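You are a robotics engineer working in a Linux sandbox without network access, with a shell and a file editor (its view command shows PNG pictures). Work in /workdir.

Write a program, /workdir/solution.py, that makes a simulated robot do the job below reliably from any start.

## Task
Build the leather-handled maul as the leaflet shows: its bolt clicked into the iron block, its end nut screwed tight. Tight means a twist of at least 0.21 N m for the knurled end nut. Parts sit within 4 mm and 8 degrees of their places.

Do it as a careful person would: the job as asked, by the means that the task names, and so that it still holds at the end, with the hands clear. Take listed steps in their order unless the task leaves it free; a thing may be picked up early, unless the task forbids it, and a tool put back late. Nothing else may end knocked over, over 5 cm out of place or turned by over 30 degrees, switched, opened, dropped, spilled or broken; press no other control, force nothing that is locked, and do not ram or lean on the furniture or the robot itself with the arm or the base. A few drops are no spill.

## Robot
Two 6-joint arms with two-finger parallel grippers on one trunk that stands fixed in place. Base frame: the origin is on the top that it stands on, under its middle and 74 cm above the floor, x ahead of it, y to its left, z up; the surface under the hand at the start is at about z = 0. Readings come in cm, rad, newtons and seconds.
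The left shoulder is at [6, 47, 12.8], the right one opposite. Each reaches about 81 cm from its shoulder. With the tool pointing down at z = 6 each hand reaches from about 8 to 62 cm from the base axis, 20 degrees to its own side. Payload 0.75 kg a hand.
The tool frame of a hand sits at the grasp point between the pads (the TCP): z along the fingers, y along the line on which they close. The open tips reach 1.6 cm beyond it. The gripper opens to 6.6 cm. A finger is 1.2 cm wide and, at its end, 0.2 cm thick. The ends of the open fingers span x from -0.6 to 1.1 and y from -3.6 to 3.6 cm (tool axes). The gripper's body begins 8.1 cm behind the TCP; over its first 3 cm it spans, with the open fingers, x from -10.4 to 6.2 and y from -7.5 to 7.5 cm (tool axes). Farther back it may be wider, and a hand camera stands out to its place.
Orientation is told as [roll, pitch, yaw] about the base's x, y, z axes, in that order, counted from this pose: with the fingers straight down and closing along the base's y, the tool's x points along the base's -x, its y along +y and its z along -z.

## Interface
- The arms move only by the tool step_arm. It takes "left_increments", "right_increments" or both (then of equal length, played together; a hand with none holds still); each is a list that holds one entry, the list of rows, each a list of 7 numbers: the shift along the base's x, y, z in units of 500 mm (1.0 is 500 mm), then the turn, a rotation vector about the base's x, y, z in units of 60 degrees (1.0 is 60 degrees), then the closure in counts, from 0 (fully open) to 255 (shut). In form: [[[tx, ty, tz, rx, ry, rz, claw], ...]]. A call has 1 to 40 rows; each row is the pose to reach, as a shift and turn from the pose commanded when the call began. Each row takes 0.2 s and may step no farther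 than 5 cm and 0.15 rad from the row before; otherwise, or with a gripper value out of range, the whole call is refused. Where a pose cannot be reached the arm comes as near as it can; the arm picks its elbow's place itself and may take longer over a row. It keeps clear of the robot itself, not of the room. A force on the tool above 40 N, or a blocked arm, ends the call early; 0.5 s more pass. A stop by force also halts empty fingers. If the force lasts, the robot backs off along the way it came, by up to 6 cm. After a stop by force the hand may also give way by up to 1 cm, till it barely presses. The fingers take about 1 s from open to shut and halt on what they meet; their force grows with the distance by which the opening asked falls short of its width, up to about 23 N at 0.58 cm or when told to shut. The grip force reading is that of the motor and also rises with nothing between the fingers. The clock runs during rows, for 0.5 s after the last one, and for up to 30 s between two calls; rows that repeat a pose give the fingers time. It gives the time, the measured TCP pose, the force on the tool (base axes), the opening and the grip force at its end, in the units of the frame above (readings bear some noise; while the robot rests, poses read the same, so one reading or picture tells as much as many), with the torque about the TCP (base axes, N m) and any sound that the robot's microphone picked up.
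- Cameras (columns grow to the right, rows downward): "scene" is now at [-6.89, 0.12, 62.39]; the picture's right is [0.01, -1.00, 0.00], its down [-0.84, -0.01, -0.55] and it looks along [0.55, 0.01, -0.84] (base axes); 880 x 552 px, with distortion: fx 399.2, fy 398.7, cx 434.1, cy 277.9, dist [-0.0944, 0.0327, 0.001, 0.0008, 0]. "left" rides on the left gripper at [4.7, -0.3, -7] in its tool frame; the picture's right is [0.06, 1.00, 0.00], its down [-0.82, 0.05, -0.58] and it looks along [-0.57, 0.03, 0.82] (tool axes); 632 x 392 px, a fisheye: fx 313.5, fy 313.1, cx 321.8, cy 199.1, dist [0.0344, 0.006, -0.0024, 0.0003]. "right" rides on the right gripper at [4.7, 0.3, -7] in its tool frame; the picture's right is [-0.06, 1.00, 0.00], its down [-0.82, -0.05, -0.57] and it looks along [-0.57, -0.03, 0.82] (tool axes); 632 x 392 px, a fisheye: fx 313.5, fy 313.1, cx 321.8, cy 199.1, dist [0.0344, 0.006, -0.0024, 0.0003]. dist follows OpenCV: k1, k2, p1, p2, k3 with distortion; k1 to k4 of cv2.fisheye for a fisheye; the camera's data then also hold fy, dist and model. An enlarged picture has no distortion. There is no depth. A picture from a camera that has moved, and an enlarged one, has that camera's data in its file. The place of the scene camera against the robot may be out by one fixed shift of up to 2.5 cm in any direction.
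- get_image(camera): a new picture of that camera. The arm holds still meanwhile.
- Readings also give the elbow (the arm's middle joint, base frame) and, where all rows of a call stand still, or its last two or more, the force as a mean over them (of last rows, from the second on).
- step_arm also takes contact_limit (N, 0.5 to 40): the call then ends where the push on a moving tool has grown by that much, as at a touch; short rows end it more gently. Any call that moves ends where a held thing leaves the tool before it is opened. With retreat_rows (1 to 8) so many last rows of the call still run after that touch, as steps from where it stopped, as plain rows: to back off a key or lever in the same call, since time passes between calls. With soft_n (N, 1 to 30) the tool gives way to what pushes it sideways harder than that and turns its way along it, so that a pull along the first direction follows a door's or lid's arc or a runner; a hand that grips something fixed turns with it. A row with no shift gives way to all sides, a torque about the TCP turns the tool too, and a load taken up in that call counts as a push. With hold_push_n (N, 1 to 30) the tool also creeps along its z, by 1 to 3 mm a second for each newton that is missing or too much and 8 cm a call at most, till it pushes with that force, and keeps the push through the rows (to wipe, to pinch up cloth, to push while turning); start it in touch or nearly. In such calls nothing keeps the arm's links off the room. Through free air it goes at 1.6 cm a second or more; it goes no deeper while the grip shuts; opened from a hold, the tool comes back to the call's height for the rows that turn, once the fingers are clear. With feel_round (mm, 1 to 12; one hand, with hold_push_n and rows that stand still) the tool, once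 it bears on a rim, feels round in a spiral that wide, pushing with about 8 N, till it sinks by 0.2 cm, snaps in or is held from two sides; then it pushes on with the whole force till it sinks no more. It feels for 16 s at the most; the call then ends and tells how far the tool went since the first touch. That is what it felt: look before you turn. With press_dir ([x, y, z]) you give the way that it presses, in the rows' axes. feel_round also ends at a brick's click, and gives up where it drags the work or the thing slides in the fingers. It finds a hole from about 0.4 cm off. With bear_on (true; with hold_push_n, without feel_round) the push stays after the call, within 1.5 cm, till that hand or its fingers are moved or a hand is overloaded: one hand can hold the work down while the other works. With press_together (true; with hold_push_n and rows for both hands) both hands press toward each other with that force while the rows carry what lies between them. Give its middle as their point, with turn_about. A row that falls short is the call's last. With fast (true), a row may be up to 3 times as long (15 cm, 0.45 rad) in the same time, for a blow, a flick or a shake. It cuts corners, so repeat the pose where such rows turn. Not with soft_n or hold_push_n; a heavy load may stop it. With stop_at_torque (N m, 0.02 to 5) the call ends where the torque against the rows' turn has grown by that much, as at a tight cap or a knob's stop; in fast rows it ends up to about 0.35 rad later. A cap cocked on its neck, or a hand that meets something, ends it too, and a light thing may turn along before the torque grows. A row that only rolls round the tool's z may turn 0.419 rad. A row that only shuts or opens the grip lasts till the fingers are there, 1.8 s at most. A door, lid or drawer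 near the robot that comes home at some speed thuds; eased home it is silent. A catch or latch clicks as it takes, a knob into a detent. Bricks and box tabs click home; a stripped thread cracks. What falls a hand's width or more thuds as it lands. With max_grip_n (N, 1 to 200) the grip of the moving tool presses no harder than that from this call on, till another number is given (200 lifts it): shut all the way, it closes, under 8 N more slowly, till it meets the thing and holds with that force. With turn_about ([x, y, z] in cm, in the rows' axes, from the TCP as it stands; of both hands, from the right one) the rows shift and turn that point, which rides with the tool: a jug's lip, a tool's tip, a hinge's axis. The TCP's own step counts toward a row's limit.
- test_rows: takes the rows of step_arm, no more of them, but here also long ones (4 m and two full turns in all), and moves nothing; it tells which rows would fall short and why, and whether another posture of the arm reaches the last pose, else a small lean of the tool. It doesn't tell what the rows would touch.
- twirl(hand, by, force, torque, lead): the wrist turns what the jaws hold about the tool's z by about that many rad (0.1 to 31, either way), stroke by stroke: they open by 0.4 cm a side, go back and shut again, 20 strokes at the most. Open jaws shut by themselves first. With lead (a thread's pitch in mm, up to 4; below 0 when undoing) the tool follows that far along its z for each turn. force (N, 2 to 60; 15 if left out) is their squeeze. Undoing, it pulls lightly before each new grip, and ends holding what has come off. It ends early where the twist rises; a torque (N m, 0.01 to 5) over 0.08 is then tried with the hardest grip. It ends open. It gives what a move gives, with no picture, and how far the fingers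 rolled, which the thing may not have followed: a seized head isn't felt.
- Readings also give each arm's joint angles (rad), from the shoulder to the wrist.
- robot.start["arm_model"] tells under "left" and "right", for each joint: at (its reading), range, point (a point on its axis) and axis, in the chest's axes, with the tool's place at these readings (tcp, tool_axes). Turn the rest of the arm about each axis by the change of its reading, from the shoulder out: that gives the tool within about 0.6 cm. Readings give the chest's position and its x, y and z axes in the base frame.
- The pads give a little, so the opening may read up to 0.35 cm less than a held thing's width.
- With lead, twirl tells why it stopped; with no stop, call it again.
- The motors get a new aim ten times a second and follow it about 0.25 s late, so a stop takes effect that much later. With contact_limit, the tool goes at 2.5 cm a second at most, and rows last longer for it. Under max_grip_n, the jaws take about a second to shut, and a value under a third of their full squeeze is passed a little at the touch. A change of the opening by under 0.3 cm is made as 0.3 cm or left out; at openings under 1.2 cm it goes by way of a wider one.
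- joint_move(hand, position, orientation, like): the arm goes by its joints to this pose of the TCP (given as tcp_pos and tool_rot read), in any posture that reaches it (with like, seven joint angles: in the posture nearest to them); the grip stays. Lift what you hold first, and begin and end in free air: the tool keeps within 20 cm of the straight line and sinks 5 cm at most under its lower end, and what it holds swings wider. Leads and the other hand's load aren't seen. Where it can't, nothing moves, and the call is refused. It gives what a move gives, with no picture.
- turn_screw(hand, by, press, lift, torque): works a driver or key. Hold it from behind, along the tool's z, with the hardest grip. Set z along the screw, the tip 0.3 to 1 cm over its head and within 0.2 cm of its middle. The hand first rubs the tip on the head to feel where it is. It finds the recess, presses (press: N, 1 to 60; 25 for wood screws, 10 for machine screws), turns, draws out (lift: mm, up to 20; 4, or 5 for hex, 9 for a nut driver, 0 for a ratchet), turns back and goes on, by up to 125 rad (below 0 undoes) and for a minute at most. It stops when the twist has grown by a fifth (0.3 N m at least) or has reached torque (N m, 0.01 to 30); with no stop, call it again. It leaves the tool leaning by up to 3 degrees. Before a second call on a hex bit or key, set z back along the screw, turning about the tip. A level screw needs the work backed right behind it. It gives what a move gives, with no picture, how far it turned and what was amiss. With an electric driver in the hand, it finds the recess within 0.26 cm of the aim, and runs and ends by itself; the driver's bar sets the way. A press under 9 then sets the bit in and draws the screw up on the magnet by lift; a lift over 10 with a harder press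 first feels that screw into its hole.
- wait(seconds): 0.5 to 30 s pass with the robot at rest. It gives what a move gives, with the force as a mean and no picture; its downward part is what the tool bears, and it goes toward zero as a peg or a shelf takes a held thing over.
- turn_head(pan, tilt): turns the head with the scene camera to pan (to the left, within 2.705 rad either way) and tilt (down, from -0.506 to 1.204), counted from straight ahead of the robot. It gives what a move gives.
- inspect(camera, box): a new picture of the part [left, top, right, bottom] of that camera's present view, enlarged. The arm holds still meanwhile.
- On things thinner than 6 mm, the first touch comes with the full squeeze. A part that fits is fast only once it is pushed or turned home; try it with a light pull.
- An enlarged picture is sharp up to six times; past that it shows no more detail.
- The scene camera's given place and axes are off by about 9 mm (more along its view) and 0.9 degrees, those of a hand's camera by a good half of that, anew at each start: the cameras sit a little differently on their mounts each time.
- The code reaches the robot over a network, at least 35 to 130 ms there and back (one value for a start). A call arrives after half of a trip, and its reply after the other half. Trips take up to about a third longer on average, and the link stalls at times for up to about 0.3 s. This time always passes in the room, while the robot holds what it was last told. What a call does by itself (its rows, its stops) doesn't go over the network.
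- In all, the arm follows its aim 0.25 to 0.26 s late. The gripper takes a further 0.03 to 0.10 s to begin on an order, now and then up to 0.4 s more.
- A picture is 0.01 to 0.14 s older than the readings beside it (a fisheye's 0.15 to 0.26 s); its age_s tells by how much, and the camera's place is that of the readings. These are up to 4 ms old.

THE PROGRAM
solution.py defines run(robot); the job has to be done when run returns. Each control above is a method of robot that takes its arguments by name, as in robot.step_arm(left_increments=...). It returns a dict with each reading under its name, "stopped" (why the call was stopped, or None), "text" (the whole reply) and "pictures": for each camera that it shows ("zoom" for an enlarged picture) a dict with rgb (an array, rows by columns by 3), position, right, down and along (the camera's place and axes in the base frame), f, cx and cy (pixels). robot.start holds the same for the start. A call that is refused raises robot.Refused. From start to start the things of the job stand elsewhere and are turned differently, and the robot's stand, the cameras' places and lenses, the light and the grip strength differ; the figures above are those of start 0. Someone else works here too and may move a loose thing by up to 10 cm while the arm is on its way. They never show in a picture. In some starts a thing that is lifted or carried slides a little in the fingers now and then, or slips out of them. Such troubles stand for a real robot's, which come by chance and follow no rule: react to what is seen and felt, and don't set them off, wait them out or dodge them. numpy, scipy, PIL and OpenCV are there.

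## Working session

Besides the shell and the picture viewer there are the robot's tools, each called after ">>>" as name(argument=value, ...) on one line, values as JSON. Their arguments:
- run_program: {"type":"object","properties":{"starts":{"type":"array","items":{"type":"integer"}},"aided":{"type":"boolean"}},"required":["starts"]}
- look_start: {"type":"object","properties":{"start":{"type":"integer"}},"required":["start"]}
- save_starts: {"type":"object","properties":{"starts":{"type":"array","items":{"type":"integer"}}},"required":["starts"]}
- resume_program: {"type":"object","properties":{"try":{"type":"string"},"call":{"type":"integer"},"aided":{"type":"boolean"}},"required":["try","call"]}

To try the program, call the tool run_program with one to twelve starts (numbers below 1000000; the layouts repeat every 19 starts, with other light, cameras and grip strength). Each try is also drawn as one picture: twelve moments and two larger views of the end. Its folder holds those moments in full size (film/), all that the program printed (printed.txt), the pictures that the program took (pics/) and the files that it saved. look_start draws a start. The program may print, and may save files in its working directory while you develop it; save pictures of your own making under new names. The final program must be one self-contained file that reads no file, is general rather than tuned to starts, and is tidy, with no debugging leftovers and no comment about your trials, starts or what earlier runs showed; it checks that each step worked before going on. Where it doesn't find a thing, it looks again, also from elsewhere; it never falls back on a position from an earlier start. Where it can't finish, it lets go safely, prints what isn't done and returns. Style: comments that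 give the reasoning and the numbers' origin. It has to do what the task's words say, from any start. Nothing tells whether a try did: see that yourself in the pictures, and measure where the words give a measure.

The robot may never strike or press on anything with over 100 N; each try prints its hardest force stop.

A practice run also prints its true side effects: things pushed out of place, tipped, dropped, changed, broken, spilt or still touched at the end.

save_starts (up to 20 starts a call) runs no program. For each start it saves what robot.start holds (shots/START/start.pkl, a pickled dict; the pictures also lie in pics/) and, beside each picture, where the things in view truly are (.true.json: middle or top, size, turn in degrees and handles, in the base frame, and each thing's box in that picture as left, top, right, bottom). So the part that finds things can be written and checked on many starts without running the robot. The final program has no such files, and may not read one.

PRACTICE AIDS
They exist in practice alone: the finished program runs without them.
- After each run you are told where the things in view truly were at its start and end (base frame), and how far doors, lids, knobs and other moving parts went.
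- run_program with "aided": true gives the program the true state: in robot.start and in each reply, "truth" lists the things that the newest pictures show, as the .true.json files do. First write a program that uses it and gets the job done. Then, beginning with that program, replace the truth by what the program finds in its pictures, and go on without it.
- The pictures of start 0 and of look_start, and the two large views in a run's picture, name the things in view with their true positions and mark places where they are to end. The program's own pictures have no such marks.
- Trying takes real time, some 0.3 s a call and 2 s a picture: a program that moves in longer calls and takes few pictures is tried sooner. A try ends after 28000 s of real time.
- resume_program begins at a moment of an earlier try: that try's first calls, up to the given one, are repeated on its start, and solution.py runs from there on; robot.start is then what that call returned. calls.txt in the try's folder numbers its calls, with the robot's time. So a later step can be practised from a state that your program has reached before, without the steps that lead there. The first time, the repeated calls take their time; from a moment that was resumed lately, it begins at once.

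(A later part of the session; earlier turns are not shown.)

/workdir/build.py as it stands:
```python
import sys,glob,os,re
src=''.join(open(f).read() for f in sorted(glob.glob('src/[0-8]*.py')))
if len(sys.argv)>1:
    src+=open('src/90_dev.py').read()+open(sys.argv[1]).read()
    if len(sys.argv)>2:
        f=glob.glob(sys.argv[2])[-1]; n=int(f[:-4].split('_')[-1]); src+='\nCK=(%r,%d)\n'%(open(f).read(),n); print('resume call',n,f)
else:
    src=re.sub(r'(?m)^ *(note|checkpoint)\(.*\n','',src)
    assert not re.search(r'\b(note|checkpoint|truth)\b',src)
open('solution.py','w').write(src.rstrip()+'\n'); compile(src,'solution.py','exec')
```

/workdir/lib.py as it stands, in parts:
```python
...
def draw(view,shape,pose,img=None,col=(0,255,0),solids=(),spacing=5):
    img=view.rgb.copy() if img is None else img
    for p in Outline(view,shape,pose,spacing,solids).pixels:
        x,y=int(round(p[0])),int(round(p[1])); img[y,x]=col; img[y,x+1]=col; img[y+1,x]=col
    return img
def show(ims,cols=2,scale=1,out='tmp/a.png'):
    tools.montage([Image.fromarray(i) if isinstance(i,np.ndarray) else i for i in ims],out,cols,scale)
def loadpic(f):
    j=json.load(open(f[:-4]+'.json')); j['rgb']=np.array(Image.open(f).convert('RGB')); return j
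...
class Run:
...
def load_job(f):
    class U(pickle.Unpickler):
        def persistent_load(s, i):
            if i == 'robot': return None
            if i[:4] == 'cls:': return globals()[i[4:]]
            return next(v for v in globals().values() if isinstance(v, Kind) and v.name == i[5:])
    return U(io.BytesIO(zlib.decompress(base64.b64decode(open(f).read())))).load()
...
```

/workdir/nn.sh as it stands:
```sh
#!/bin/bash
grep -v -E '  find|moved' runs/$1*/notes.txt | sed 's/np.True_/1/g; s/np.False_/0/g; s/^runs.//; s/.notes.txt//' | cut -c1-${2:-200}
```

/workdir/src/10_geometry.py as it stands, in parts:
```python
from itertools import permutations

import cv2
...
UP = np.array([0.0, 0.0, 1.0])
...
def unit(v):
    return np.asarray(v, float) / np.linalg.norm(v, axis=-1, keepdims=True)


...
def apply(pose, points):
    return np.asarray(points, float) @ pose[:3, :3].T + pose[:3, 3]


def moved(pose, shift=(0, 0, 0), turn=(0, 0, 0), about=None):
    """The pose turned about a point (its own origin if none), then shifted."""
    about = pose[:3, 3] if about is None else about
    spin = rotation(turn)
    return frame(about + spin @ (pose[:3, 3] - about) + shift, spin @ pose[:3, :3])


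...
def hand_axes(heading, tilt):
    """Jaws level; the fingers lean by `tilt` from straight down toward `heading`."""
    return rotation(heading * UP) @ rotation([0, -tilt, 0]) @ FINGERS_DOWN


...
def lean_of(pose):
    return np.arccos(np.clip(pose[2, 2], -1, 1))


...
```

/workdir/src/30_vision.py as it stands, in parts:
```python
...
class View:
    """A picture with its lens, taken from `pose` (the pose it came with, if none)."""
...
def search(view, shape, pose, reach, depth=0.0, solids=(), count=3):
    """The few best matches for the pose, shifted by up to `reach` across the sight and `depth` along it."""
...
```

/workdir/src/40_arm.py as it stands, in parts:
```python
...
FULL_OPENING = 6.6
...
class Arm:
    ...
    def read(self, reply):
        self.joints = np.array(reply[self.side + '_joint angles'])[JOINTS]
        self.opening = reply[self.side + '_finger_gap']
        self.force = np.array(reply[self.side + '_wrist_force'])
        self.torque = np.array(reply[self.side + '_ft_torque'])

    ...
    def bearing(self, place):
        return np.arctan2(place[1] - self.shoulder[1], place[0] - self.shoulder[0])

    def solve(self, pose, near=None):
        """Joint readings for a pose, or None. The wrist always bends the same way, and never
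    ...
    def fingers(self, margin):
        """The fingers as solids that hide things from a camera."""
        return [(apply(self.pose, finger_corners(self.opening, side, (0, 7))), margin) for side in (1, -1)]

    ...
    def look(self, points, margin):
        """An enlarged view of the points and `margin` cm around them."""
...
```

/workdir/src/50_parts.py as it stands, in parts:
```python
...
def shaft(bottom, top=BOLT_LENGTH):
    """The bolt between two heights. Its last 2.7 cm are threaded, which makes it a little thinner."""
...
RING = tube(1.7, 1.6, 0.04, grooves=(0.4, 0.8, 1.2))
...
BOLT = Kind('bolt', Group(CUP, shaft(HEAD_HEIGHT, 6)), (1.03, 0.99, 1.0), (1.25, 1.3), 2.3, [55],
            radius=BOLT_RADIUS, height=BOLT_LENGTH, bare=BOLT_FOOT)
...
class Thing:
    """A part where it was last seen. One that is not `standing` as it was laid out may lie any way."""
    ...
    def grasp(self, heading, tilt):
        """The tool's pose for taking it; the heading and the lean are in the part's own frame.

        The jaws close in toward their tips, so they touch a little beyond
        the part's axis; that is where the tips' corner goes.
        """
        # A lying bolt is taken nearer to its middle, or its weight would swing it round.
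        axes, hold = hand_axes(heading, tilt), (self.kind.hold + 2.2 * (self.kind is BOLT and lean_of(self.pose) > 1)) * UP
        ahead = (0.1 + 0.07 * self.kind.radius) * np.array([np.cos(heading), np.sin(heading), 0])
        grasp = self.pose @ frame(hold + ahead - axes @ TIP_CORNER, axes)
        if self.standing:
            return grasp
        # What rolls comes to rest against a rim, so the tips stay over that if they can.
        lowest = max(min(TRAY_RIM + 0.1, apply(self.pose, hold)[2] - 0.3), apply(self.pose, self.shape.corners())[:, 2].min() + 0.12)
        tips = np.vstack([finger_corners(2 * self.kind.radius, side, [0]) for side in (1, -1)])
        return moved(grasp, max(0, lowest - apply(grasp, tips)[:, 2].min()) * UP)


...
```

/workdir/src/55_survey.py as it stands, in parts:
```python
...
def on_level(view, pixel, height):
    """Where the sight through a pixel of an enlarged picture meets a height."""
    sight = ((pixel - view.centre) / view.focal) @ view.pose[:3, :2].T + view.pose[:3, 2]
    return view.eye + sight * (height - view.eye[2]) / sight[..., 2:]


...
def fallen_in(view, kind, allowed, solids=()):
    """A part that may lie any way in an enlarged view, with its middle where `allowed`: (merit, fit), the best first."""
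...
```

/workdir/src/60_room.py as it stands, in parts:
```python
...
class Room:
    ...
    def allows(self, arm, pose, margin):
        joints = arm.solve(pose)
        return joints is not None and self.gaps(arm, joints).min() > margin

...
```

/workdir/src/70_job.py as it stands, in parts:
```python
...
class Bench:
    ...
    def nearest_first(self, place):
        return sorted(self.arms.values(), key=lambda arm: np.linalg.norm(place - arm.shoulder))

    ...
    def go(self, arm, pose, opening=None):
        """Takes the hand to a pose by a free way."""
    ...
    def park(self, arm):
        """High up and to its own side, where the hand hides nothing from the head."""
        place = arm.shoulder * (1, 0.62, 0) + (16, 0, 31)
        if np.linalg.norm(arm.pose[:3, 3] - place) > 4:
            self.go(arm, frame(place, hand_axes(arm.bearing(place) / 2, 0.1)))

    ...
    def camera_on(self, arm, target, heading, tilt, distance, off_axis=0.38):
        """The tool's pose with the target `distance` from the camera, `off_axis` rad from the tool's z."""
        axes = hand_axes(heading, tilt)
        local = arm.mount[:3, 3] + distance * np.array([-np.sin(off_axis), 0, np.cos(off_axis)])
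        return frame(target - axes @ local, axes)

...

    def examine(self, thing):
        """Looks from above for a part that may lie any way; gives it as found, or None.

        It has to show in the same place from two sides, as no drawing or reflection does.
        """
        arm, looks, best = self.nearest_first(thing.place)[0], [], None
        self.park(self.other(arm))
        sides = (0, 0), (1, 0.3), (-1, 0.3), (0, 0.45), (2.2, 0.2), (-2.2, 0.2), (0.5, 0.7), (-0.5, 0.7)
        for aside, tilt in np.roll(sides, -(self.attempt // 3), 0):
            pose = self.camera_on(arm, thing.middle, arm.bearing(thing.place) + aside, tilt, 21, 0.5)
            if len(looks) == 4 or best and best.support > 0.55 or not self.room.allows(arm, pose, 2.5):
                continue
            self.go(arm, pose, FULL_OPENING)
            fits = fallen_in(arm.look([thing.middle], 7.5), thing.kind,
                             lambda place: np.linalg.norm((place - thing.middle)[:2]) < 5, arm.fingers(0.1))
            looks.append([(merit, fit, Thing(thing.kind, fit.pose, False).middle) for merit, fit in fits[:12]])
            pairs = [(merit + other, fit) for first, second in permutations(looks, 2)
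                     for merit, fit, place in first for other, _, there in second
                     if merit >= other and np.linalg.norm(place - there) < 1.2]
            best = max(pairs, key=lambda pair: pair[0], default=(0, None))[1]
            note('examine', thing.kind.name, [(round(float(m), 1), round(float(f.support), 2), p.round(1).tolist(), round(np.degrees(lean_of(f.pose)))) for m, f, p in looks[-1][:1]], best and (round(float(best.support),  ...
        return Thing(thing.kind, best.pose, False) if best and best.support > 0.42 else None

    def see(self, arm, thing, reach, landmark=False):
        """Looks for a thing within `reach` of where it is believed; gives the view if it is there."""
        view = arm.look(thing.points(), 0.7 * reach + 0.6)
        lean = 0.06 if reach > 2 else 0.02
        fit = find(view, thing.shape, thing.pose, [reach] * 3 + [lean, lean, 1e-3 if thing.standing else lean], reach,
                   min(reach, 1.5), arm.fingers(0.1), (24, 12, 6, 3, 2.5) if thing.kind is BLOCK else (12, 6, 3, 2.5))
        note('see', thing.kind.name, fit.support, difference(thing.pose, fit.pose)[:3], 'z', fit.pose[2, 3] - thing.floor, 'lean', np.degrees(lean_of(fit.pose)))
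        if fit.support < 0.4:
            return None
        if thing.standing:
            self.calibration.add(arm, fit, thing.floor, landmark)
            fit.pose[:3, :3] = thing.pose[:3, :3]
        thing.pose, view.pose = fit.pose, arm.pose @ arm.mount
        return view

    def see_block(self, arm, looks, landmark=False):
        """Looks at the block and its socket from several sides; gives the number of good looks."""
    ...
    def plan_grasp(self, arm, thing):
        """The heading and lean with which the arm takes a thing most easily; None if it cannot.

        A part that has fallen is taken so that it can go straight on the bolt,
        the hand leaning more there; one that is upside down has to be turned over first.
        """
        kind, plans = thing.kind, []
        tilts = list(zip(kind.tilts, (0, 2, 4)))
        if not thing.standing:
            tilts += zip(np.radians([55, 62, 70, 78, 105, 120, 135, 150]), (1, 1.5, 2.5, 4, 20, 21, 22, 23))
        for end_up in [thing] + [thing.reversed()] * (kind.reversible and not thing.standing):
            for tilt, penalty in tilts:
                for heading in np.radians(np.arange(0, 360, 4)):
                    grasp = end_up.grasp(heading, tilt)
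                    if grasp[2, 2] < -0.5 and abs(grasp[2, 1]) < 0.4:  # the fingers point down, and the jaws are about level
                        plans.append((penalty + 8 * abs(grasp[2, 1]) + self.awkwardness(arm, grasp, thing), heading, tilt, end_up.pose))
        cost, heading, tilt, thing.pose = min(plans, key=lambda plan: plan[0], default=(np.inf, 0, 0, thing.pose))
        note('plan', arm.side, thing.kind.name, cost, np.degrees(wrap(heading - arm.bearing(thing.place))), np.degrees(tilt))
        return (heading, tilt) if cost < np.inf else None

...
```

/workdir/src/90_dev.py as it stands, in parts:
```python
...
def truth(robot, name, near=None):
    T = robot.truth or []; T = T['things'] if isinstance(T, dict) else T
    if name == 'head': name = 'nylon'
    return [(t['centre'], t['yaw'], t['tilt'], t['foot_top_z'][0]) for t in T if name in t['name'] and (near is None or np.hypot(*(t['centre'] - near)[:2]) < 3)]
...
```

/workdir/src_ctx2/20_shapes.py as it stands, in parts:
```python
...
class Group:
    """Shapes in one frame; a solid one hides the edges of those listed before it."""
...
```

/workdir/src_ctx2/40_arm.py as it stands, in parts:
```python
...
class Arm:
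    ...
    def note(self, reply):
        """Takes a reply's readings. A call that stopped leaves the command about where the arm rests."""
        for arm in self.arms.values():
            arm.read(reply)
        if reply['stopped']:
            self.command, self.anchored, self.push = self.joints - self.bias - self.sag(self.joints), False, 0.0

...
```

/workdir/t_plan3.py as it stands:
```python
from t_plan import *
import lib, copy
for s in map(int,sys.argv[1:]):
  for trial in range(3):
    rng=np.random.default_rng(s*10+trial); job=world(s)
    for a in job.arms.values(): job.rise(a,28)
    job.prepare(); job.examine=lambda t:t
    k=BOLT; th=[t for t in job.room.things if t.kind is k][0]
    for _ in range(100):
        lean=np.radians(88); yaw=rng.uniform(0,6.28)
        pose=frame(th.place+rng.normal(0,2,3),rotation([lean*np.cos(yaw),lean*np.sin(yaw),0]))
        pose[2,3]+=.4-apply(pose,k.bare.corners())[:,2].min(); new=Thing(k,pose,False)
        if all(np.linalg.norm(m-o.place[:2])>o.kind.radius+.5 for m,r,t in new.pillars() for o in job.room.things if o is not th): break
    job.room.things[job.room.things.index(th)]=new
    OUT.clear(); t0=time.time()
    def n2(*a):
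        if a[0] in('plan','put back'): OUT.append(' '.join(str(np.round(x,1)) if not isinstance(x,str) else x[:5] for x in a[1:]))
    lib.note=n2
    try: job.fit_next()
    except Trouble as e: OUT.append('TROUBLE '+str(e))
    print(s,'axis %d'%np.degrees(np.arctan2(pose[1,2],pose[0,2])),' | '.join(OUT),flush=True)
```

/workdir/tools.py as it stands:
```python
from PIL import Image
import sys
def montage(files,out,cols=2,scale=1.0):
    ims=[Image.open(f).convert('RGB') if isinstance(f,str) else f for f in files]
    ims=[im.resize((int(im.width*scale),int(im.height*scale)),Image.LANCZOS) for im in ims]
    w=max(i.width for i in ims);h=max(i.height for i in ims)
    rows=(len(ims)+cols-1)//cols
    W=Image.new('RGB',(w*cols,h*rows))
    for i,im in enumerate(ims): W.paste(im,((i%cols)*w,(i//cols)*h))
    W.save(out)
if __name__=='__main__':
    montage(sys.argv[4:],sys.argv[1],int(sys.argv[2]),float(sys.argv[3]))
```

```bash
cd /workdir && for s in 45 49 46; do ./nn.sh 027_start$s 250 | sed -n '/DROPPED/,$p' | grep -v -E "iron block|socket|survey" | head -32; echo; done
```

```text
[58] TROUBLE DROPPED bolt 
[64] lost bolt [(0.62, [34.7, 25.3, 2.2], 100), (0.26, [38.6, 11.4, 0.8], 90), (0.3, [36.2, 17.8, 1.5], 108), (0.27, [35.7, 20.8, 1.8], 105)]
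[66] lost bolt []
[68] lost bolt [(0.58, [35.3, 25.3, 1.5], 85), (0.26, [38.7, 11.3, 1.1], 94), (0.37, [37.4, 13.5, 2.2], 70), (0.33, [36.7, 16.4, 2.2], 102)]
[75] examine bolt [(5.4, 0.49, [35.6, 25.4, 1.6], 108)] None [([36.9, 19.2, 1.3], -174.0, 95, -0.7)]
[77] examine bolt [(4.1, 0.43, [35.9, 25.9, 2.3], 105)] (0.49, [34.4, 28.5, 2.7], 108) [([36.9, 19.2, 1.3], -174.0, 95, -0.7)]
[79] examine bolt [(3.8, 0.4, [35.3, 25.4, 1.8], 88)] (0.49, [34.4, 28.5, 2.7], 108) [([36.9, 19.2, 1.3], -174.0, 95, -0.7)]
[81] examine bolt [(14.5, 0.78, [35.5, 25.6, 1.7], 96)] (0.78, [34.5, 29.0, 2.1], 96) [([36.9, 19.2, 1.3], -174.0, 95, -0.7)]
[83] plan left bolt 3.72 -55.61 55.0
[85] see bolt 0.54 [ 0.16 -0.01  0.01] z 0.01 lean 94.51
[87] see bolt 0.54 [-0.06 -0.07 -0.01] z -0.0 lean 93.78
[88] miss [-0.04  0.11 -0.26]
[89] took bolt [272.  55.] gap 0.87 squeeze 29.5
[90] LIFTED [([36.6, 19.2, 8.2], -173.0, 95, 6.0)]
[91] LIFTED [([36.6, 19.2, 8.2], -173.0, 95, 6.0)]
[91] TROUBLE the left camera does not face what it is to look at 
[104] in hand 0.78 4 [-0.09  0.07  0.16] [19.29 -7.3  17.99]
[107] sight [0.86 0.97 0.78 0.82] rel [-0.19 -0.    2.15] lean [0.2 0.2] yaw -0.3 hand [4.48 0.01 4.05] post [29.03 -6.46  3.5 ]
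[110] sight [0.82 0.91 0.74 0.76] rel [ 0.01 -0.15  0.71] lean [0.  0.2] yaw -0.6 hand [4.48 0.02 4.01] post [28.91 -6.47  3.54]
[113] sight [0.8  0.89 0.76 0.77] rel [ 0.12 -0.02  0.49] lean [0. 0.] yaw 0.7 hand [4.48 0.02 4.  ] post [28.92 -6.47  3.55]
[116] sight [0.82 0.89 0.78 0.76] rel [0.07 0.06 0.39] lean [-0.3  0.2] yaw 0.1 hand [4.47 0.02 4.01] post [28.88 -6.49  3.53]
[119] sight [0.65 0.88 0.59 0.69] rel [ 0.01  0.03 -0.83] lean [0.5 0.3] yaw 0.2 hand [ 4.44 -0.    4.08] post [28.92 -6.5   3.49]
[121] push 8 [] 2.42 [-2.1  2.4  7.8] [([28.6, -6.5, 12.5], -85.0, 0, 2.3)]
[122] SOUND heard snap
[122] push 14 ['snap'] 2.27 [-0.9  2.  14.2] [([28.5, -6.5, 12.4], -85.0, 0, 2.2)]
[125] CHECKPOINT left12 robot t 277.6 real 545.61
[127] END real 556.73 robot 285.7

[58] TROUBLE DROPPED bolt 
[64] lost bolt [(0.6, [36.9, 28.6, 1.2], 96), (0.19, [48.5, 25.9, 2.5], 78), (0.51, [40.2, 28.1, 1.0], 112), (0.33, [34.5, 27.6, 1.7], 112)]
[66] lost bolt []
[68] lost bolt [(0.57, [37.1, 27.5, 1.5], 96), (0.16, [49.4, 25.5, 2.0], 73), (0.44, [40.7, 27.1, 1.3], 107), (0.09, [43.9, 26.7, 1.2], 111)]
[70] lost bolt []
[72] lost bolt [(0.52, [34.2, 27.0, 1.0], 103)]
[74] lost bolt []
[76] lost bolt []
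[78] lost bolt [(0.57, [36.0, 27.9, 1.3], 93), (0.51, [40.7, 27.3, 1.1], 109)]
[80] lost bolt []
[82] lost bolt [(0.58, [36.9, 27.0, 2.1], 60), (0.38, [38.7, 24.8, 1.6], 89), (0.23, [36.0, 24.4, 4.2], 3), (-0.02, [41.5, 27.0, 1.2], 105)]
[89] examine bolt [(11.1, 0.6, [37.3, 27.9, 0.7], 93)] None [([43.3, 27.6, 1.5], -89.0, 96, -0.8)]
[91] examine bolt [(5.0, 0.43, [37.5, 28.1, 1.8], 87)] (0.6, [33.8, 28.2, 0.9], 93) [([43.3, 27.6, 1.5], -89.0, 96, -0.8)]
[93] plan left bolt 3.0 22.09 70.0
[95] see bolt 0.6 [-0.46  0.07  1.47] z 1.47 lean 95.96
[97] see bolt 0.61 [0.09 0.02 0.14] z 1.61 lean 96.51
[98] miss [-0.03 -0.07 -0.06]
[99] took bolt [348.  70.] gap 0.88 squeeze 32.6
[100] LIFTED [([43.2, 27.5, 7.9], -88.0, 96, 5.5)]
[101] LIFTED [([43.2, 27.5, 7.9], -88.0, 96, 5.5)]
[101] TROUBLE the left camera does not face what it is to look at 
[114] in hand 0.78 4 [ 0.   -0.02  0.15] [ 0.93 -1.41  0.44]
[115] TROUBLE the left camera does not face what it is to look at 
[128] in hand 0.76 4 [-0.    0.01  0.02] [ 0.14  0.11 -0.04]
[129] TROUBLE the left camera does not face what it is to look at 
[142] in hand 0.77 4 [-0.    0.    0.02] [ 0.09  0.14 -0.  ]
[143] TROUBLE the left camera does not face what it is to look at 
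[156] in hand 0.76 4 [-0.01  0.    0.02] [0.11 0.17 0.  ]
[157] TROUBLE the left camera does not face what it is to look at 
[170] in hand 0.76 4 [-0.01  0.    0.02] [0.09 0.17 0.01]
[171] TROUBLE the left camera does not face what it is to look at 
[184] in hand 0.77 4 [-0.01  0.    0.02] [ 0.06  0.18 -0.  ]

[58] TROUBLE DROPPED bolt 
[64] lost bolt [(0.6, [28.7, 29.2, 1.3], 105), (0.47, [34.9, 16.9, 0.5], 92), (0.41, [32.7, 18.6, 1.4], 99), (0.36, [30.2, 26.9, 1.6], 104)]
[66] lost bolt []
[68] lost bolt [(0.57, [28.8, 31.0, 1.6], 96), (0.43, [35.7, 16.9, 0.6], 99), (0.38, [33.2, 18.3, 2.0], 86), (0.31, [33.0, 21.0, 1.8], 81)]
[70] lost bolt []
[76] examine bolt [(11.8, 0.66, [27.6, 29.9, 1.5], 90)] None [([30.0, 23.8, 1.8], -166.0, 88, 0.2)]
[78] examine bolt [(10.8, 0.67, [27.7, 30.0, 1.4], 89)] (0.66, [26.4, 33.2, 1.5], 90) [([30.0, 23.8, 1.8], -166.0, 88, 0.2)]
[80] plan left bolt 8.47 -45.89 78.0
[82] see bolt 0.6 [-0.17  0.17 -0.96] z -0.96 lean 87.37
[82] plan left bolt 9.44 -54.0 78.0
[84] see bolt 0.56 [-0.38 -0.11 -0.95] z -1.91 lean 87.86
[84] plan left bolt 20.87 -37.27 105.0
[86] see bolt 0.6 [0.5  0.17 1.78] z -0.13 lean 87.04
[88] see bolt 0.69 [ 0.04 -0.16  0.09] z -0.04 lean 88.17
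[89] miss [0.04 0.1  0.09]
[90] took bolt [288. 105.] gap 0.89 squeeze 28.0
[91] put back 4.05 [27.6  29.99  6.13] 30.39
[95] TROUBLE the bolt lay upside down 
[101] lost bolt [(0.74, [30.7, 28.3, 2.2], 99), (0.53, [35.9, 14.4, 1.7], 82), (0.54, [34.6, 17.4, 2.0], 103), (0.36, [31.7, 23.9, 1.2], 113)]
[103] lost bolt []
[105] lost bolt [(0.58, [31.6, 28.7, 1.5], 83), (0.54, [37.4, 14.7, 0.8], 94), (0.45, [32.7, 26.3, 1.7], 102), (0.37, [36.0, 16.8, 1.1], 96)]
[107] lost bolt []
[113] examine bolt [(9.7, 0.61, [30.5, 26.9, 0.8], 99)] None [([32.7, 21.6, 1.3], -152.0, 95, -0.8)]
[115] examine bolt [(11.6, 0.7, [30.1, 27.7, 1.8], 97)] (0.61, [29.2, 30.1, 1.3], 99) [([32.7, 21.6, 1.3], -152.0, 95, -0.8)]
[117] plan left bolt 5.0 -35.87 70.0
[119] see bolt 0.47 [-0.02  0.23 -1.93] z -1.93 lean 98.44
[119] plan left bolt 7.75 -40.22 78.0
[121] see bolt 0.56 [-0.14 -0.04  0.76] z -1.17 lean 95.81
[123] see bolt 0.55 [-0.03  0.26  0.17] z -1.01 lean 96.79
[124] STOPPED stopped in row 6 (left hand): the force on the tool passed its limit at 44 N (the readings are from after the stop); the commanded pose is now the measured one
[124] TROUBLE stopped in row 6 (left hand): the force on the tool passed its limit at 44 N (the readings are from after the stop); the commanded pose is now the measured one 
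[131] lost bolt [(0.72, [30.9, 28.4, 1.9], 99), (0.58, [35.5, 16.6, 1.2], 94), (0.31, [32.5, 21.8, 2.3], 100), (0.28, [33.8, 19.6, 1.9], 104)]
```

```bash
cd /workdir && cat > tmp/ed.py <<'EOF'
def sub(p,a,b,n=1):
    s=open(p).read(); assert s.count(a)==n,(a,s.count(a)); open(p,'w').write(s.replace(a,b))
J='/workdir/src/70_job.py'; R='/workdir/src/60_room.py'; P='/workdir/src/50_parts.py'; S='/workdir/src/55_survey.py'; A='/workdir/src/40_arm.py'; V='/workdir/src/30_vision.py'; G='/workdir/src/10_geometry.py'; H='/workdir/src/20_shapes.py'
def between(p,a,b,new):
    s=open(p).read(); i=s.index(a); j=s.index(b,i); open(p,'w').write(s[:i]+new+s[j:])
EOF
python3 - <<'EOF'
exec(open('/workdir/tmp/ed.py').read())
sub(P,'''        # A lying bolt is taken nearer to its middle, or its weight would swing it round.
        axes, hold = hand_axes(heading, tilt), (self.kind.hold + 2.2 * (self.kind is BOLT and lean_of(self.pose) > 1)) * UP
''','''        axes, hold = hand_axes(heading, tilt), self.kind.hold * UP
        if self.kind is BOLT:  # a hand that leans more holds it higher, to keep its camera off the table
            hold += 4 * (tilt - BOLT.tilts[0]) * UP
''')
sub(J,'''        if not thing.standing:
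            tilts += zip(np.radians([55, 62, 70, 78, 105, 120, 135, 150]), (1, 1.5, 2.5, 4, 20, 21, 22, 23))
''','''        if not thing.standing:
            tilts += zip(np.radians([55, 62, 70]), (1, 1.5, 2.5))
        if not thing.standing and kind is not BOLT:
            tilts += zip(np.radians([78, 105, 120, 135, 150]), (4, 20, 21, 22, 23))
''')
between(J,"    def examine(self, thing):","    def see(self, arm",'''    def examine(self, thing):
        """Looks from above for a part that may lie any way; gives it as found, or None."""
        arm, looks, best = self.nearest_first(thing.place)[0], [], None
        self.park(self.other(arm))
        sides = (-0.8, 0.2), (0.9, 0.3), (0, 0), (0, 0.45), (2.2, 0.2), (-2.2, 0.2), (0.5, 0.7), (-0.5, 0.7)
        for aside, tilt in np.roll(sides, -(self.attempt // 3), 0):
            pose = self.camera_on(arm, thing.middle, arm.bearing(thing.place) + aside, tilt, 21, 0.5)
            if len(looks) == 4 or best and best.support > 0.55 or not self.room.allows(arm, pose, 2.5):
                continue
            self.go(arm, pose, FULL_OPENING)
            view = arm.look([thing.middle], 7.5)
            fits = fallen_in(view, thing.kind, lambda place: np.linalg.norm((place - thing.middle)[:2]) < 5, arm.fingers(0.1))
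            looks.append([(merit, fit, view.eye) for merit, fit in fits[:12]])
            best = seen_twice(thing.kind, looks)
            note('examine', thing.kind.name, [(round(float(m), 1), round(float(f.support), 2), f.pose[:3, 3].round(1).tolist(), round(np.degrees(lean_of(f.pose)))) for m, f, p in looks[-1][:1]], best and (round(float(best.support), 2), best.pose[:3, 3].round(1).tolist(), round(np.degrees(lean_of(best.pose)))), truth(self.robot, thing.kind.name.split()[0 if thing.kind.shape is RING else -1] + (' l' if thing.kind.shape is RING else '')))
        return Thing(thing.kind, best.pose, False) if best and best.support > 0.42 else None

''')
s=open(S).read().rstrip()+'''


def seen_twice(kind, looks):
    """The best fit that shows in one place from two sides, as no drawing or reflection does; None if there is none.

    Each look is a list of (merit, fit, eye). The fit is moved to where the two sights cross.
    """
    best, most = None, 0.0
    for first, second in permutations(looks, 2):
        for (merit, fit, eye), (other_merit, other, other_eye) in product(first, second):
            middles = np.array([Thing(kind, each.pose, False).middle for each in (fit, other)])
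            along = np.array([np.outer(sight, sight) for sight in unit(middles - (eye, other_eye))])
            # A look is good to 2 mm across its sight; along it, the thinner the part the worse.
            weights = (np.eye(3) - along) / 0.2 ** 2 + along * (kind.radius / 0.7) ** 2
            misses = np.linalg.solve(weights.sum(0), np.einsum('nab,nb->a', weights, middles)) - middles
            misfit = np.einsum('na,nab,nb', misses, weights, misses)
            if merit >= other_merit and misfit < 12 and merit + other_merit - 0.1 * misfit > most:
                best, most = copy(fit), merit + other_merit - 0.1 * misfit
                best.pose = moved(fit.pose, misses[0])
    return best


'''
open(S,'w').write(s)
sub(G,'from itertools import permutations\n','from copy import copy\nfrom itertools import permutations, product\n')
sub(J,'''            fit.pose[:3, :3] = thing.pose[:3, :3]
''','''            fit.pose[:3, :3] = thing.pose[:3, :3]
        elif thing.kind is BOLT:  # too thin for its size to tell how far off it is
            sight = unit(fit.pose[:3, 3] - view.eye)
            fit.pose[:3, 3] += sight * (sight @ (thing.place - fit.pose[:3, 3]))
''')
EOF
python3 build.py && python3 t_plan3.py 0 1 2 3 4 5 6 7 8 9 | grep -c -v TROUBLE;  python3 t_plan3.py 0 1 2 3 4 5 6 7 8 9 | grep TROUBLE; for s in 43 47 48; do ./nn.sh 027_start$s 250 | sed -n '/DROPPED/,$p' | grep -v -E "iron block|socket|survey|lost" | head -22; echo; done
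```

```text
26
1 axis -106 left bolt inf -88.4 55.0 | right bolt inf 163.4 55.0 | TROUBLE no bolt can be reached
3 axis 153 left bolt inf 158.6 55.0 | right bolt inf 55.3 55.0 | TROUBLE no bolt can be reached
4 axis 126 left bolt 7.8 178.7 70.0 | TROUBLE the left arm does not reach the bolt
4 axis -56 left bolt inf -31.6 55.0 | right bolt inf -149.4 55.0 | TROUBLE no bolt can be reached
[58] TROUBLE DROPPED bolt 
[75] examine bolt [(5.4, 0.44, [33.3, 23.5, 1.5], 108)] None [([33.3, 30.2, 1.8], -1.0, 88, 0.2)]
[77] examine bolt [(12.8, 0.66, [33.3, 22.2, 1.4], 86)] (0.73, [32.4, 20.1, 2.4], 95) [([33.3, 30.2, 1.8], -1.0, 88, 0.2)]
[79] plan left bolt 2.23 113.65 55.0
[81] see bolt 0.22 [ 0.88 -0.91 -1.76] z -1.76 lean 94.92
[81] TROUBLE the bolt is not where it was 
[98] examine bolt [(7.1, 0.49, [34.0, 23.2, 1.2], 83)] None [([33.3, 30.2, 1.8], -1.0, 88, 0.2)]
[100] examine bolt [(13.2, 0.74, [32.9, 26.7, 2.0], 95)] (0.74, [32.4, 23.3, 2.3], 95) [([33.3, 30.2, 1.8], -1.0, 88, 0.2)]
[102] plan left bolt 2.23 109.92 55.0
[104] see bolt 0.16 [-0.19  0.95 -0.21] z -0.21 lean 94.66
[104] TROUBLE the bolt is not where it was 
[125] examine bolt [(9.4, 0.66, [33.0, 29.1, 2.1], 96)] None [([33.3, 30.2, 1.8], -1.0, 88, 0.2)]
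[127] examine bolt [(5.6, 0.55, [31.7, 30.5, 0.8], 89)] (0.45, [34.4, 23.1, 2.3], 87) [([33.3, 30.2, 1.8], -1.0, 88, 0.2)]
[129] examine bolt [(10.9, 0.62, [33.0, 29.0, 2.1], 93)] (0.62, [32.6, 25.5, 2.3], 93) [([33.3, 30.2, 1.8], -1.0, 88, 0.2)]
[131] plan left bolt 1.94 134.87 55.0
[133] see bolt 0.19 [ 0.61  0.   -1.14] z -1.14 lean 92.72
[133] TROUBLE the bolt is not where it was 
[156] examine bolt [(13.5, 0.76, [33.1, 22.2, 1.7], 90)] None [([33.3, 30.2, 1.8], -1.0, 88, 0.2)]
[158] examine bolt [(14.0, 0.66, [33.2, 23.9, 1.7], 88)] (0.66, [33.2, 20.4, 1.6], 88) [([33.3, 30.2, 1.8], -1.0, 88, 0.2)]
[160] plan left bolt 1.61 116.39 55.0
[162] see bolt 0.5 [ 0.18 -1.32 -1.38] z -1.38 lean 88.51
[164] see bolt 0.46 [0.13 1.02 1.45] z 0.07 lean 88.88

[59] TROUBLE DROPPED bolt 
[89] examine bolt [(6.9, 0.49, [35.8, 37.6, 1.0], 90)] None [([42.0, 42.3, 1.3], 103.0, 94, -0.8)]
[91] examine bolt [(3.9, 0.42, [34.6, 37.1, 2.1], 110)] (0.41, [33.4, 40.2, 3.2], 111) [([42.0, 42.3, 1.3], 103.0, 94, -0.8)]
[93] examine bolt [(2.6, 0.39, [31.6, 33.8, 3.2], 27)] (0.41, [33.4, 40.2, 3.2], 111) [([42.0, 42.3, 1.3], 103.0, 94, -0.8)]
[95] examine bolt [(9.6, 0.54, [35.4, 38.6, 1.0], 87)] (0.54, [35.6, 42.1, 0.9], 87) [([42.0, 42.3, 1.3], 103.0, 94, -0.8)]
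[97] plan left bolt 4.79 -90.5 70.0
[99] see bolt 0.2 [ 0.09 -0.29 -1.19] z -1.19 lean 86.55
[99] TROUBLE the bolt is not where it was 
[129] examine bolt [(12.9, 0.68, [35.8, 40.5, 1.9], 96)] None [([42.0, 42.3, 1.3], 103.0, 94, -0.8)]
[131] examine bolt [(4.5, 0.48, [36.1, 40.7, 1.4], 93)] (0.68, [32.5, 39.4, 2.3], 96) [([42.0, 42.3, 1.3], 103.0, 94, -0.8)]
[133] plan left bolt 3.01 39.99 70.0
[135] see bolt 0.57 [ 0.13 -0.07  0.1 ] z 0.1 lean 96.16
[137] see bolt 0.57 [ 0.04  0.03 -0.  ] z 0.09 lean 96.03
[138] miss [0.   0.05 0.02]
[139] took bolt [24. 70.] gap 0.87 squeeze 32.9
[140] LIFTED [([42.0, 42.4, 7.8], 103.0, 95, 5.7)]
[141] LIFTED [([42.0, 42.4, 7.8], 103.0, 95, 5.7)]
[141] TROUBLE the left camera does not face what it is to look at 
[156] in hand 0.82 4 [0.07 0.04 0.05] [ 5.52 -4.39  3.41]
[159] sight [0.8  0.84 0.76 0.74] rel [ 0.22 -0.08  1.69] lean [-0.1 -0.1] yaw 1.3 hand [4.99 0.03 3.24] post [33.81  7.45  3.52]
[162] sight [0.81 0.77 0.75 0.72] rel [0.14 0.07 0.41] lean [-0.2  0.2] yaw 0.8 hand [4.99 0.03 3.23] post [33.77  7.44  3.49]
[165] sight [0.81 0.76 0.76 0.71] rel [ 0.08 -0.05  0.2 ] lean [-0.3  0.1] yaw -0.1 hand [4.99 0.03 3.22] post [33.78  7.45  3.51]

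[59] TROUBLE DROPPED bolt 
[75] examine bolt [(3.3, 0.5, [43.4, 28.4, 1.9], 99)] None [([50.6, 29.0, 1.4], -81.0, 95, -0.7)]
[77] examine bolt [(8.0, 0.64, [45.1, 28.8, 1.9], 97)] (0.64, [41.7, 28.2, 2.3], 97) [([50.6, 29.0, 1.4], -81.0, 95, -0.7)]
[79] plan left bolt 3.06 35.81 70.0
[81] see bolt 0.37 [-0.27  0.07 -0.16] z -0.16 lean 96.04
[81] TROUBLE the bolt is not where it was 
[110] examine bolt [(10.9, 0.56, [46.8, 29.0, 1.9], 96)] None [([50.6, 29.0, 1.4], -81.0, 95, -0.7)]
[112] examine bolt [(13.0, 0.54, [55.0, 30.7, 1.3], 89)] (0.49, [45.9, 28.8, 1.9], 95) [([50.6, 29.0, 1.4], -81.0, 95, -0.7)]
[114] examine bolt [(7.2, 0.55, [50.5, 29.8, 1.6], 95)] (0.54, [58.4, 31.4, 1.2], 89) [([50.6, 29.0, 1.4], -81.0, 95, -0.7)]
[116] examine bolt [(19.6, 0.65, [55.4, 31.1, 1.2], 86)] (0.65, [58.8, 31.9, 1.0], 86) [([50.6, 29.0, 1.4], -81.0, 95, -0.7)]
[118] plan left bolt 4.05 -148.0 70.0
[120] see bolt 0.46 [ 0.69 -0.08 -0.32] z -0.32 lean 86.8
[122] see bolt 0.45 [-0.23 -0.12 -1.04] z -1.35 lean 87.1
[123] miss [-0.33 -0.09  0.77]
[124] took bolt [196.  70.] gap 0.88 squeeze 32.6
[125] LIFTED [([50.7, 29.3, 7.3], -80.0, 96, 5.2)]
[126] LIFTED [([50.7, 29.3, 7.3], -80.0, 96, 5.2)]
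[127] in hand 0.35 28 [-0.21 -0.09  0.29] [-20.98  -5.07   2.25]
[131] sight [0.39 0.72 0.29 0.74] rel [-0.11  0.15  1.28] lean [-1.5  0.9] yaw -3.6 hand [4.89 0.11 3.63] post [36.28  1.94  3.41]
[134] sight [0.32 0.7  0.17 0.74] rel [-0.13 -0.25  1.05] lean [-0.8  0.5] yaw -0.6 hand [4.89 0.11 3.63] post [36.3   2.    3.35]
[135] in hand 0.56 7 [-1.9  -0.09  0.94] [-2.01 18.56 -8.06]
[138] sight [0.39 0.   0.3  0.8 ] rel [0.05 0.05 2.81] lean [-1.8  2.8] yaw -1.4 hand [3.85 0.41 1.82] post [36.31  2.    3.36]
```

```bash
cd /workdir && grep -h "slipped" runs/0{1,2}*/notes.txt /dev/null | wc -l; grep "slipped" runs/*/notes.txt | sed 's/runs.//; s/.notes.txt//' | cut -c1-90; grep -l "left the tool" runs/*/notes.txt | wc -l; for f in runs/0{19,20,21,22,23,26}*/notes.txt; do grep -H "in hand" $f | python3 -c "
import sys,re
import numpy as np
for l in sys.stdin:
    m=re.search(r'in hand \S+ \S+ \[([^\]]*)\] \[([^\]]*)\]',l)
    if m:
        d=np.array(m.group(1).split(),float); r=np.array(m.group(2).split(),float)
        if np.linalg.norm(d)>.7: print(l.strip()[5:130].replace('/notes.txt',''))
"; done | head -30
```

```text
6
023_start25:[88] TROUBLE the core weight slipped out of the fingers
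023_start29:[348] TROUBLE the end nut slipped out of the fingers
024_start40:[101] TROUBLE end nut the end nut slipped out of the fingers
024_start43:[111] TROUBLE ferrule the ferrule slipped out of the fingers
026_start52:[355] TROUBLE the end nut slipped out of the fingers 
026_start58:[140] TROUBLE the nylon head slipped out of the fingers 
7
023_start36:[179] in hand 0.85 1 [ 0.44  0.7  -0.04] [ 4.59  2.69 -2.52]
026_start60:[149] in hand 0.76 2 [-0.1  -0.02 -1.49] [ 0.16 -0.04 -1.08]
```

```bash
cd /workdir && cat > t_bolt.py <<'EOF'
from lib import *
import re
def cases():
  for s in (43,45,46,47,48,49):
    R=Run('027_start%d'%s); job=load_job(glob.glob(R.dir+'/ck_cal*')[0]); arm=job.arms['left']
    for l in open(R.dir+'/notes.txt'):
        m=re.match(r'\[(\d+)\] examine bolt .*\[\(\[([^\]]*)\], [-\d.]+, (\d+), [-\d.]+\)\]$',l.strip())
        if not m: continue
        c=int(m.group(1)); centre=np.array(eval(m.group(2)))
        r=[e['r'] for e in R.log if 'r' in e and e['call']<=c and 'left_joint angles' in e['r']][-1]
        arm.read(r); v=View(loadpic(R.files[c]),arm.pose@arm.mount)
        yield s,c,v,arm.fingers(.1),centre
if __name__=='__main__':
    ims=[]; k=int(sys.argv[1]); n=0
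    for i,(s,c,v,fing,centre) in enumerate(cases()):
        if i%2!=k: continue
        aim=on_level(v,np.array(v.rgb.shape[1::-1])/2,1.5); t=time.time()
        f=fallen_in(v,BOLT,lambda p:np.linalg.norm((p-aim)[:2])<float(sys.argv[2]),fing)
        if f:
            m,fit=f[0]; got=apply(fit.pose,10.25*UP); ax=fit.pose[:3,2]
            print(s,c,'merit %.1f sup %.2f'%(m,fit.support),'along %.1f'%((got-centre)@ax),'err',(got-centre).round(1),'%.0fs'%(time.time()-t),flush=True)
            ims.append(draw(v,Group(BOLT.bare,shaft(7)),fit.pose))
        else: print(s,c,'none'); ims.append(v.rgb)
    show(ims[:24],6,.4,'tmp/b%d.png'%k)
EOF
(python3 t_bolt.py 0 5 > tmp/o0 2>&1 & python3 t_bolt.py 1 5 > tmp/o1 2>&1; wait); sort -n -k1 -k2 tmp/o0 tmp/o1
```

```text
43 75 merit 9.5 sup 0.55 along -0.1 err [ 1.4 -0.3 -1.3] 6s
43 77 merit 13.7 sup 0.73 along 0.0 err [0.  0.  0.1] 6s
43 98 merit 10.6 sup 0.56 along 10.4 err [-2.1 -8.9  5.1] 6s
43 100 merit 13.5 sup 0.75 along 2.7 err [ 0.5  2.7 -0.2] 6s
43 125 merit 7.7 sup 0.64 along 5.6 err [ 0.8  5.5 -0.3] 6s
43 127 merit 5.7 sup 0.56 along 8.3 err [-8.3  0.4 -0.9] 6s
43 129 merit 15.8 sup 0.65 along 1.2 err [0.2 1.2 0.1] 6s
43 156 merit 13.9 sup 0.76 along 0.0 err [ 0.1 -0.  -0. ] 6s
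43 158 merit 13.6 sup 0.66 along 0.5 err [-0.1  0.5  0.2] 6s
45 75 merit 7.7 sup 0.54 along 0.2 err [ 0.8  0.3 -1.1] 6s
45 77 merit 4.0 sup 0.43 along 0.4 err [ 2.   0.6 -0.6] 6s
45 79 merit 4.6 sup 0.42 along 2.5 err [ 0.5 -2.5  0.2] 7s
45 81 merit 14.2 sup 0.78 along 0.3 err [ 0.7 -0.1 -0.1] 6s
46 76 merit 10.7 sup 0.65 along -0.2 err [ 0.   0.2 -0.2] 6s
46 78 merit 10.7 sup 0.67 along 0.3 err [ 0.3 -0.2 -0.1] 6s
46 113 merit 9.3 sup 0.58 along 1.4 err [ 0.7 -1.  -1.4] 6s
46 115 merit 4.2 sup 0.42 along 0.5 err [-1.1 -0.8  0.8] 7s
46 145 merit 8.6 sup 0.62 along 0.2 err [ 0.4 -0.  -0.4] 7s
46 147 merit 1.6 sup 0.44 along 11.0 err [-10.9  13.3   0.8] 8s
46 173 merit 12.7 sup 0.63 along 1.0 err [-0.4  1.   0. ] 8s
46 175 merit 11.2 sup 0.56 along -0.9 err [ 0.3 -0.9 -0.2] 8s
46 177 merit 3.3 sup 0.43 along 6.2 err [-1.6  5.9 -1.4] 8s
46 179 merit 6.7 sup 0.46 along 3.2 err [-1.2  3.   0.2] 9s
46 213 merit 8.8 sup 0.53 along -0.5 err [ 1.7 -0.7 -1.4] 9s
46 215 merit 4.6 sup 0.45 along -1.7 err [ 0.7 -1.5 -0.6] 8s
46 218 merit 9.0 sup 0.60 along 2.4 err [-1.   2.1  0.3] 8s
47 89 merit 6.8 sup 0.49 along 9.1 err [ -5.3 -10.6  -1.5] 8s
47 91 merit 3.9 sup 0.42 along 8.2 err [ -4.9 -11.   -1.6] 8s
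47 93 merit 2.0 sup 0.34 along 9.1 err [-10.8  -5.1   9.7] 9s
47 95 merit 8.7 sup 0.54 along 12.1 err [ -6.9 -12.    0.2] 8s
47 129 merit 12.8 sup 0.67 along 0.4 err [ 0.3  0.3 -0.1] 9s
47 131 merit 4.6 sup 0.48 along 0.7 err [ 0.6  0.5 -0.3] 8s
48 75 merit 6.1 sup 0.56 along 0.6 err [ 0.3  1.2 -0.6] 8s
48 77 merit 7.0 sup 0.54 along 2.0 err [-6.  -2.   0.1] 8s
48 110 merit 11.5 sup 0.56 along 7.6 err [-7.5 -0.8  1. ] 9s
48 112 merit 4.5 sup 0.46 along 11.2 err [  2.8 -10.7  -1.8] 9s
48 114 merit 6.8 sup 0.47 along 4.3 err [ 4.1  2.6 -0.3] 9s
48 116 merit 8.5 sup 0.51 along 9.1 err [-9.  -1.2  0.8] 9s
49 89 merit 11.1 sup 0.60 along 0.9 err [ 0.7 -0.5 -1.2] 9s
49 91 merit 2.2 sup 0.37 along 6.7 err [-0.9 -7.2 -2.8] 9s
```

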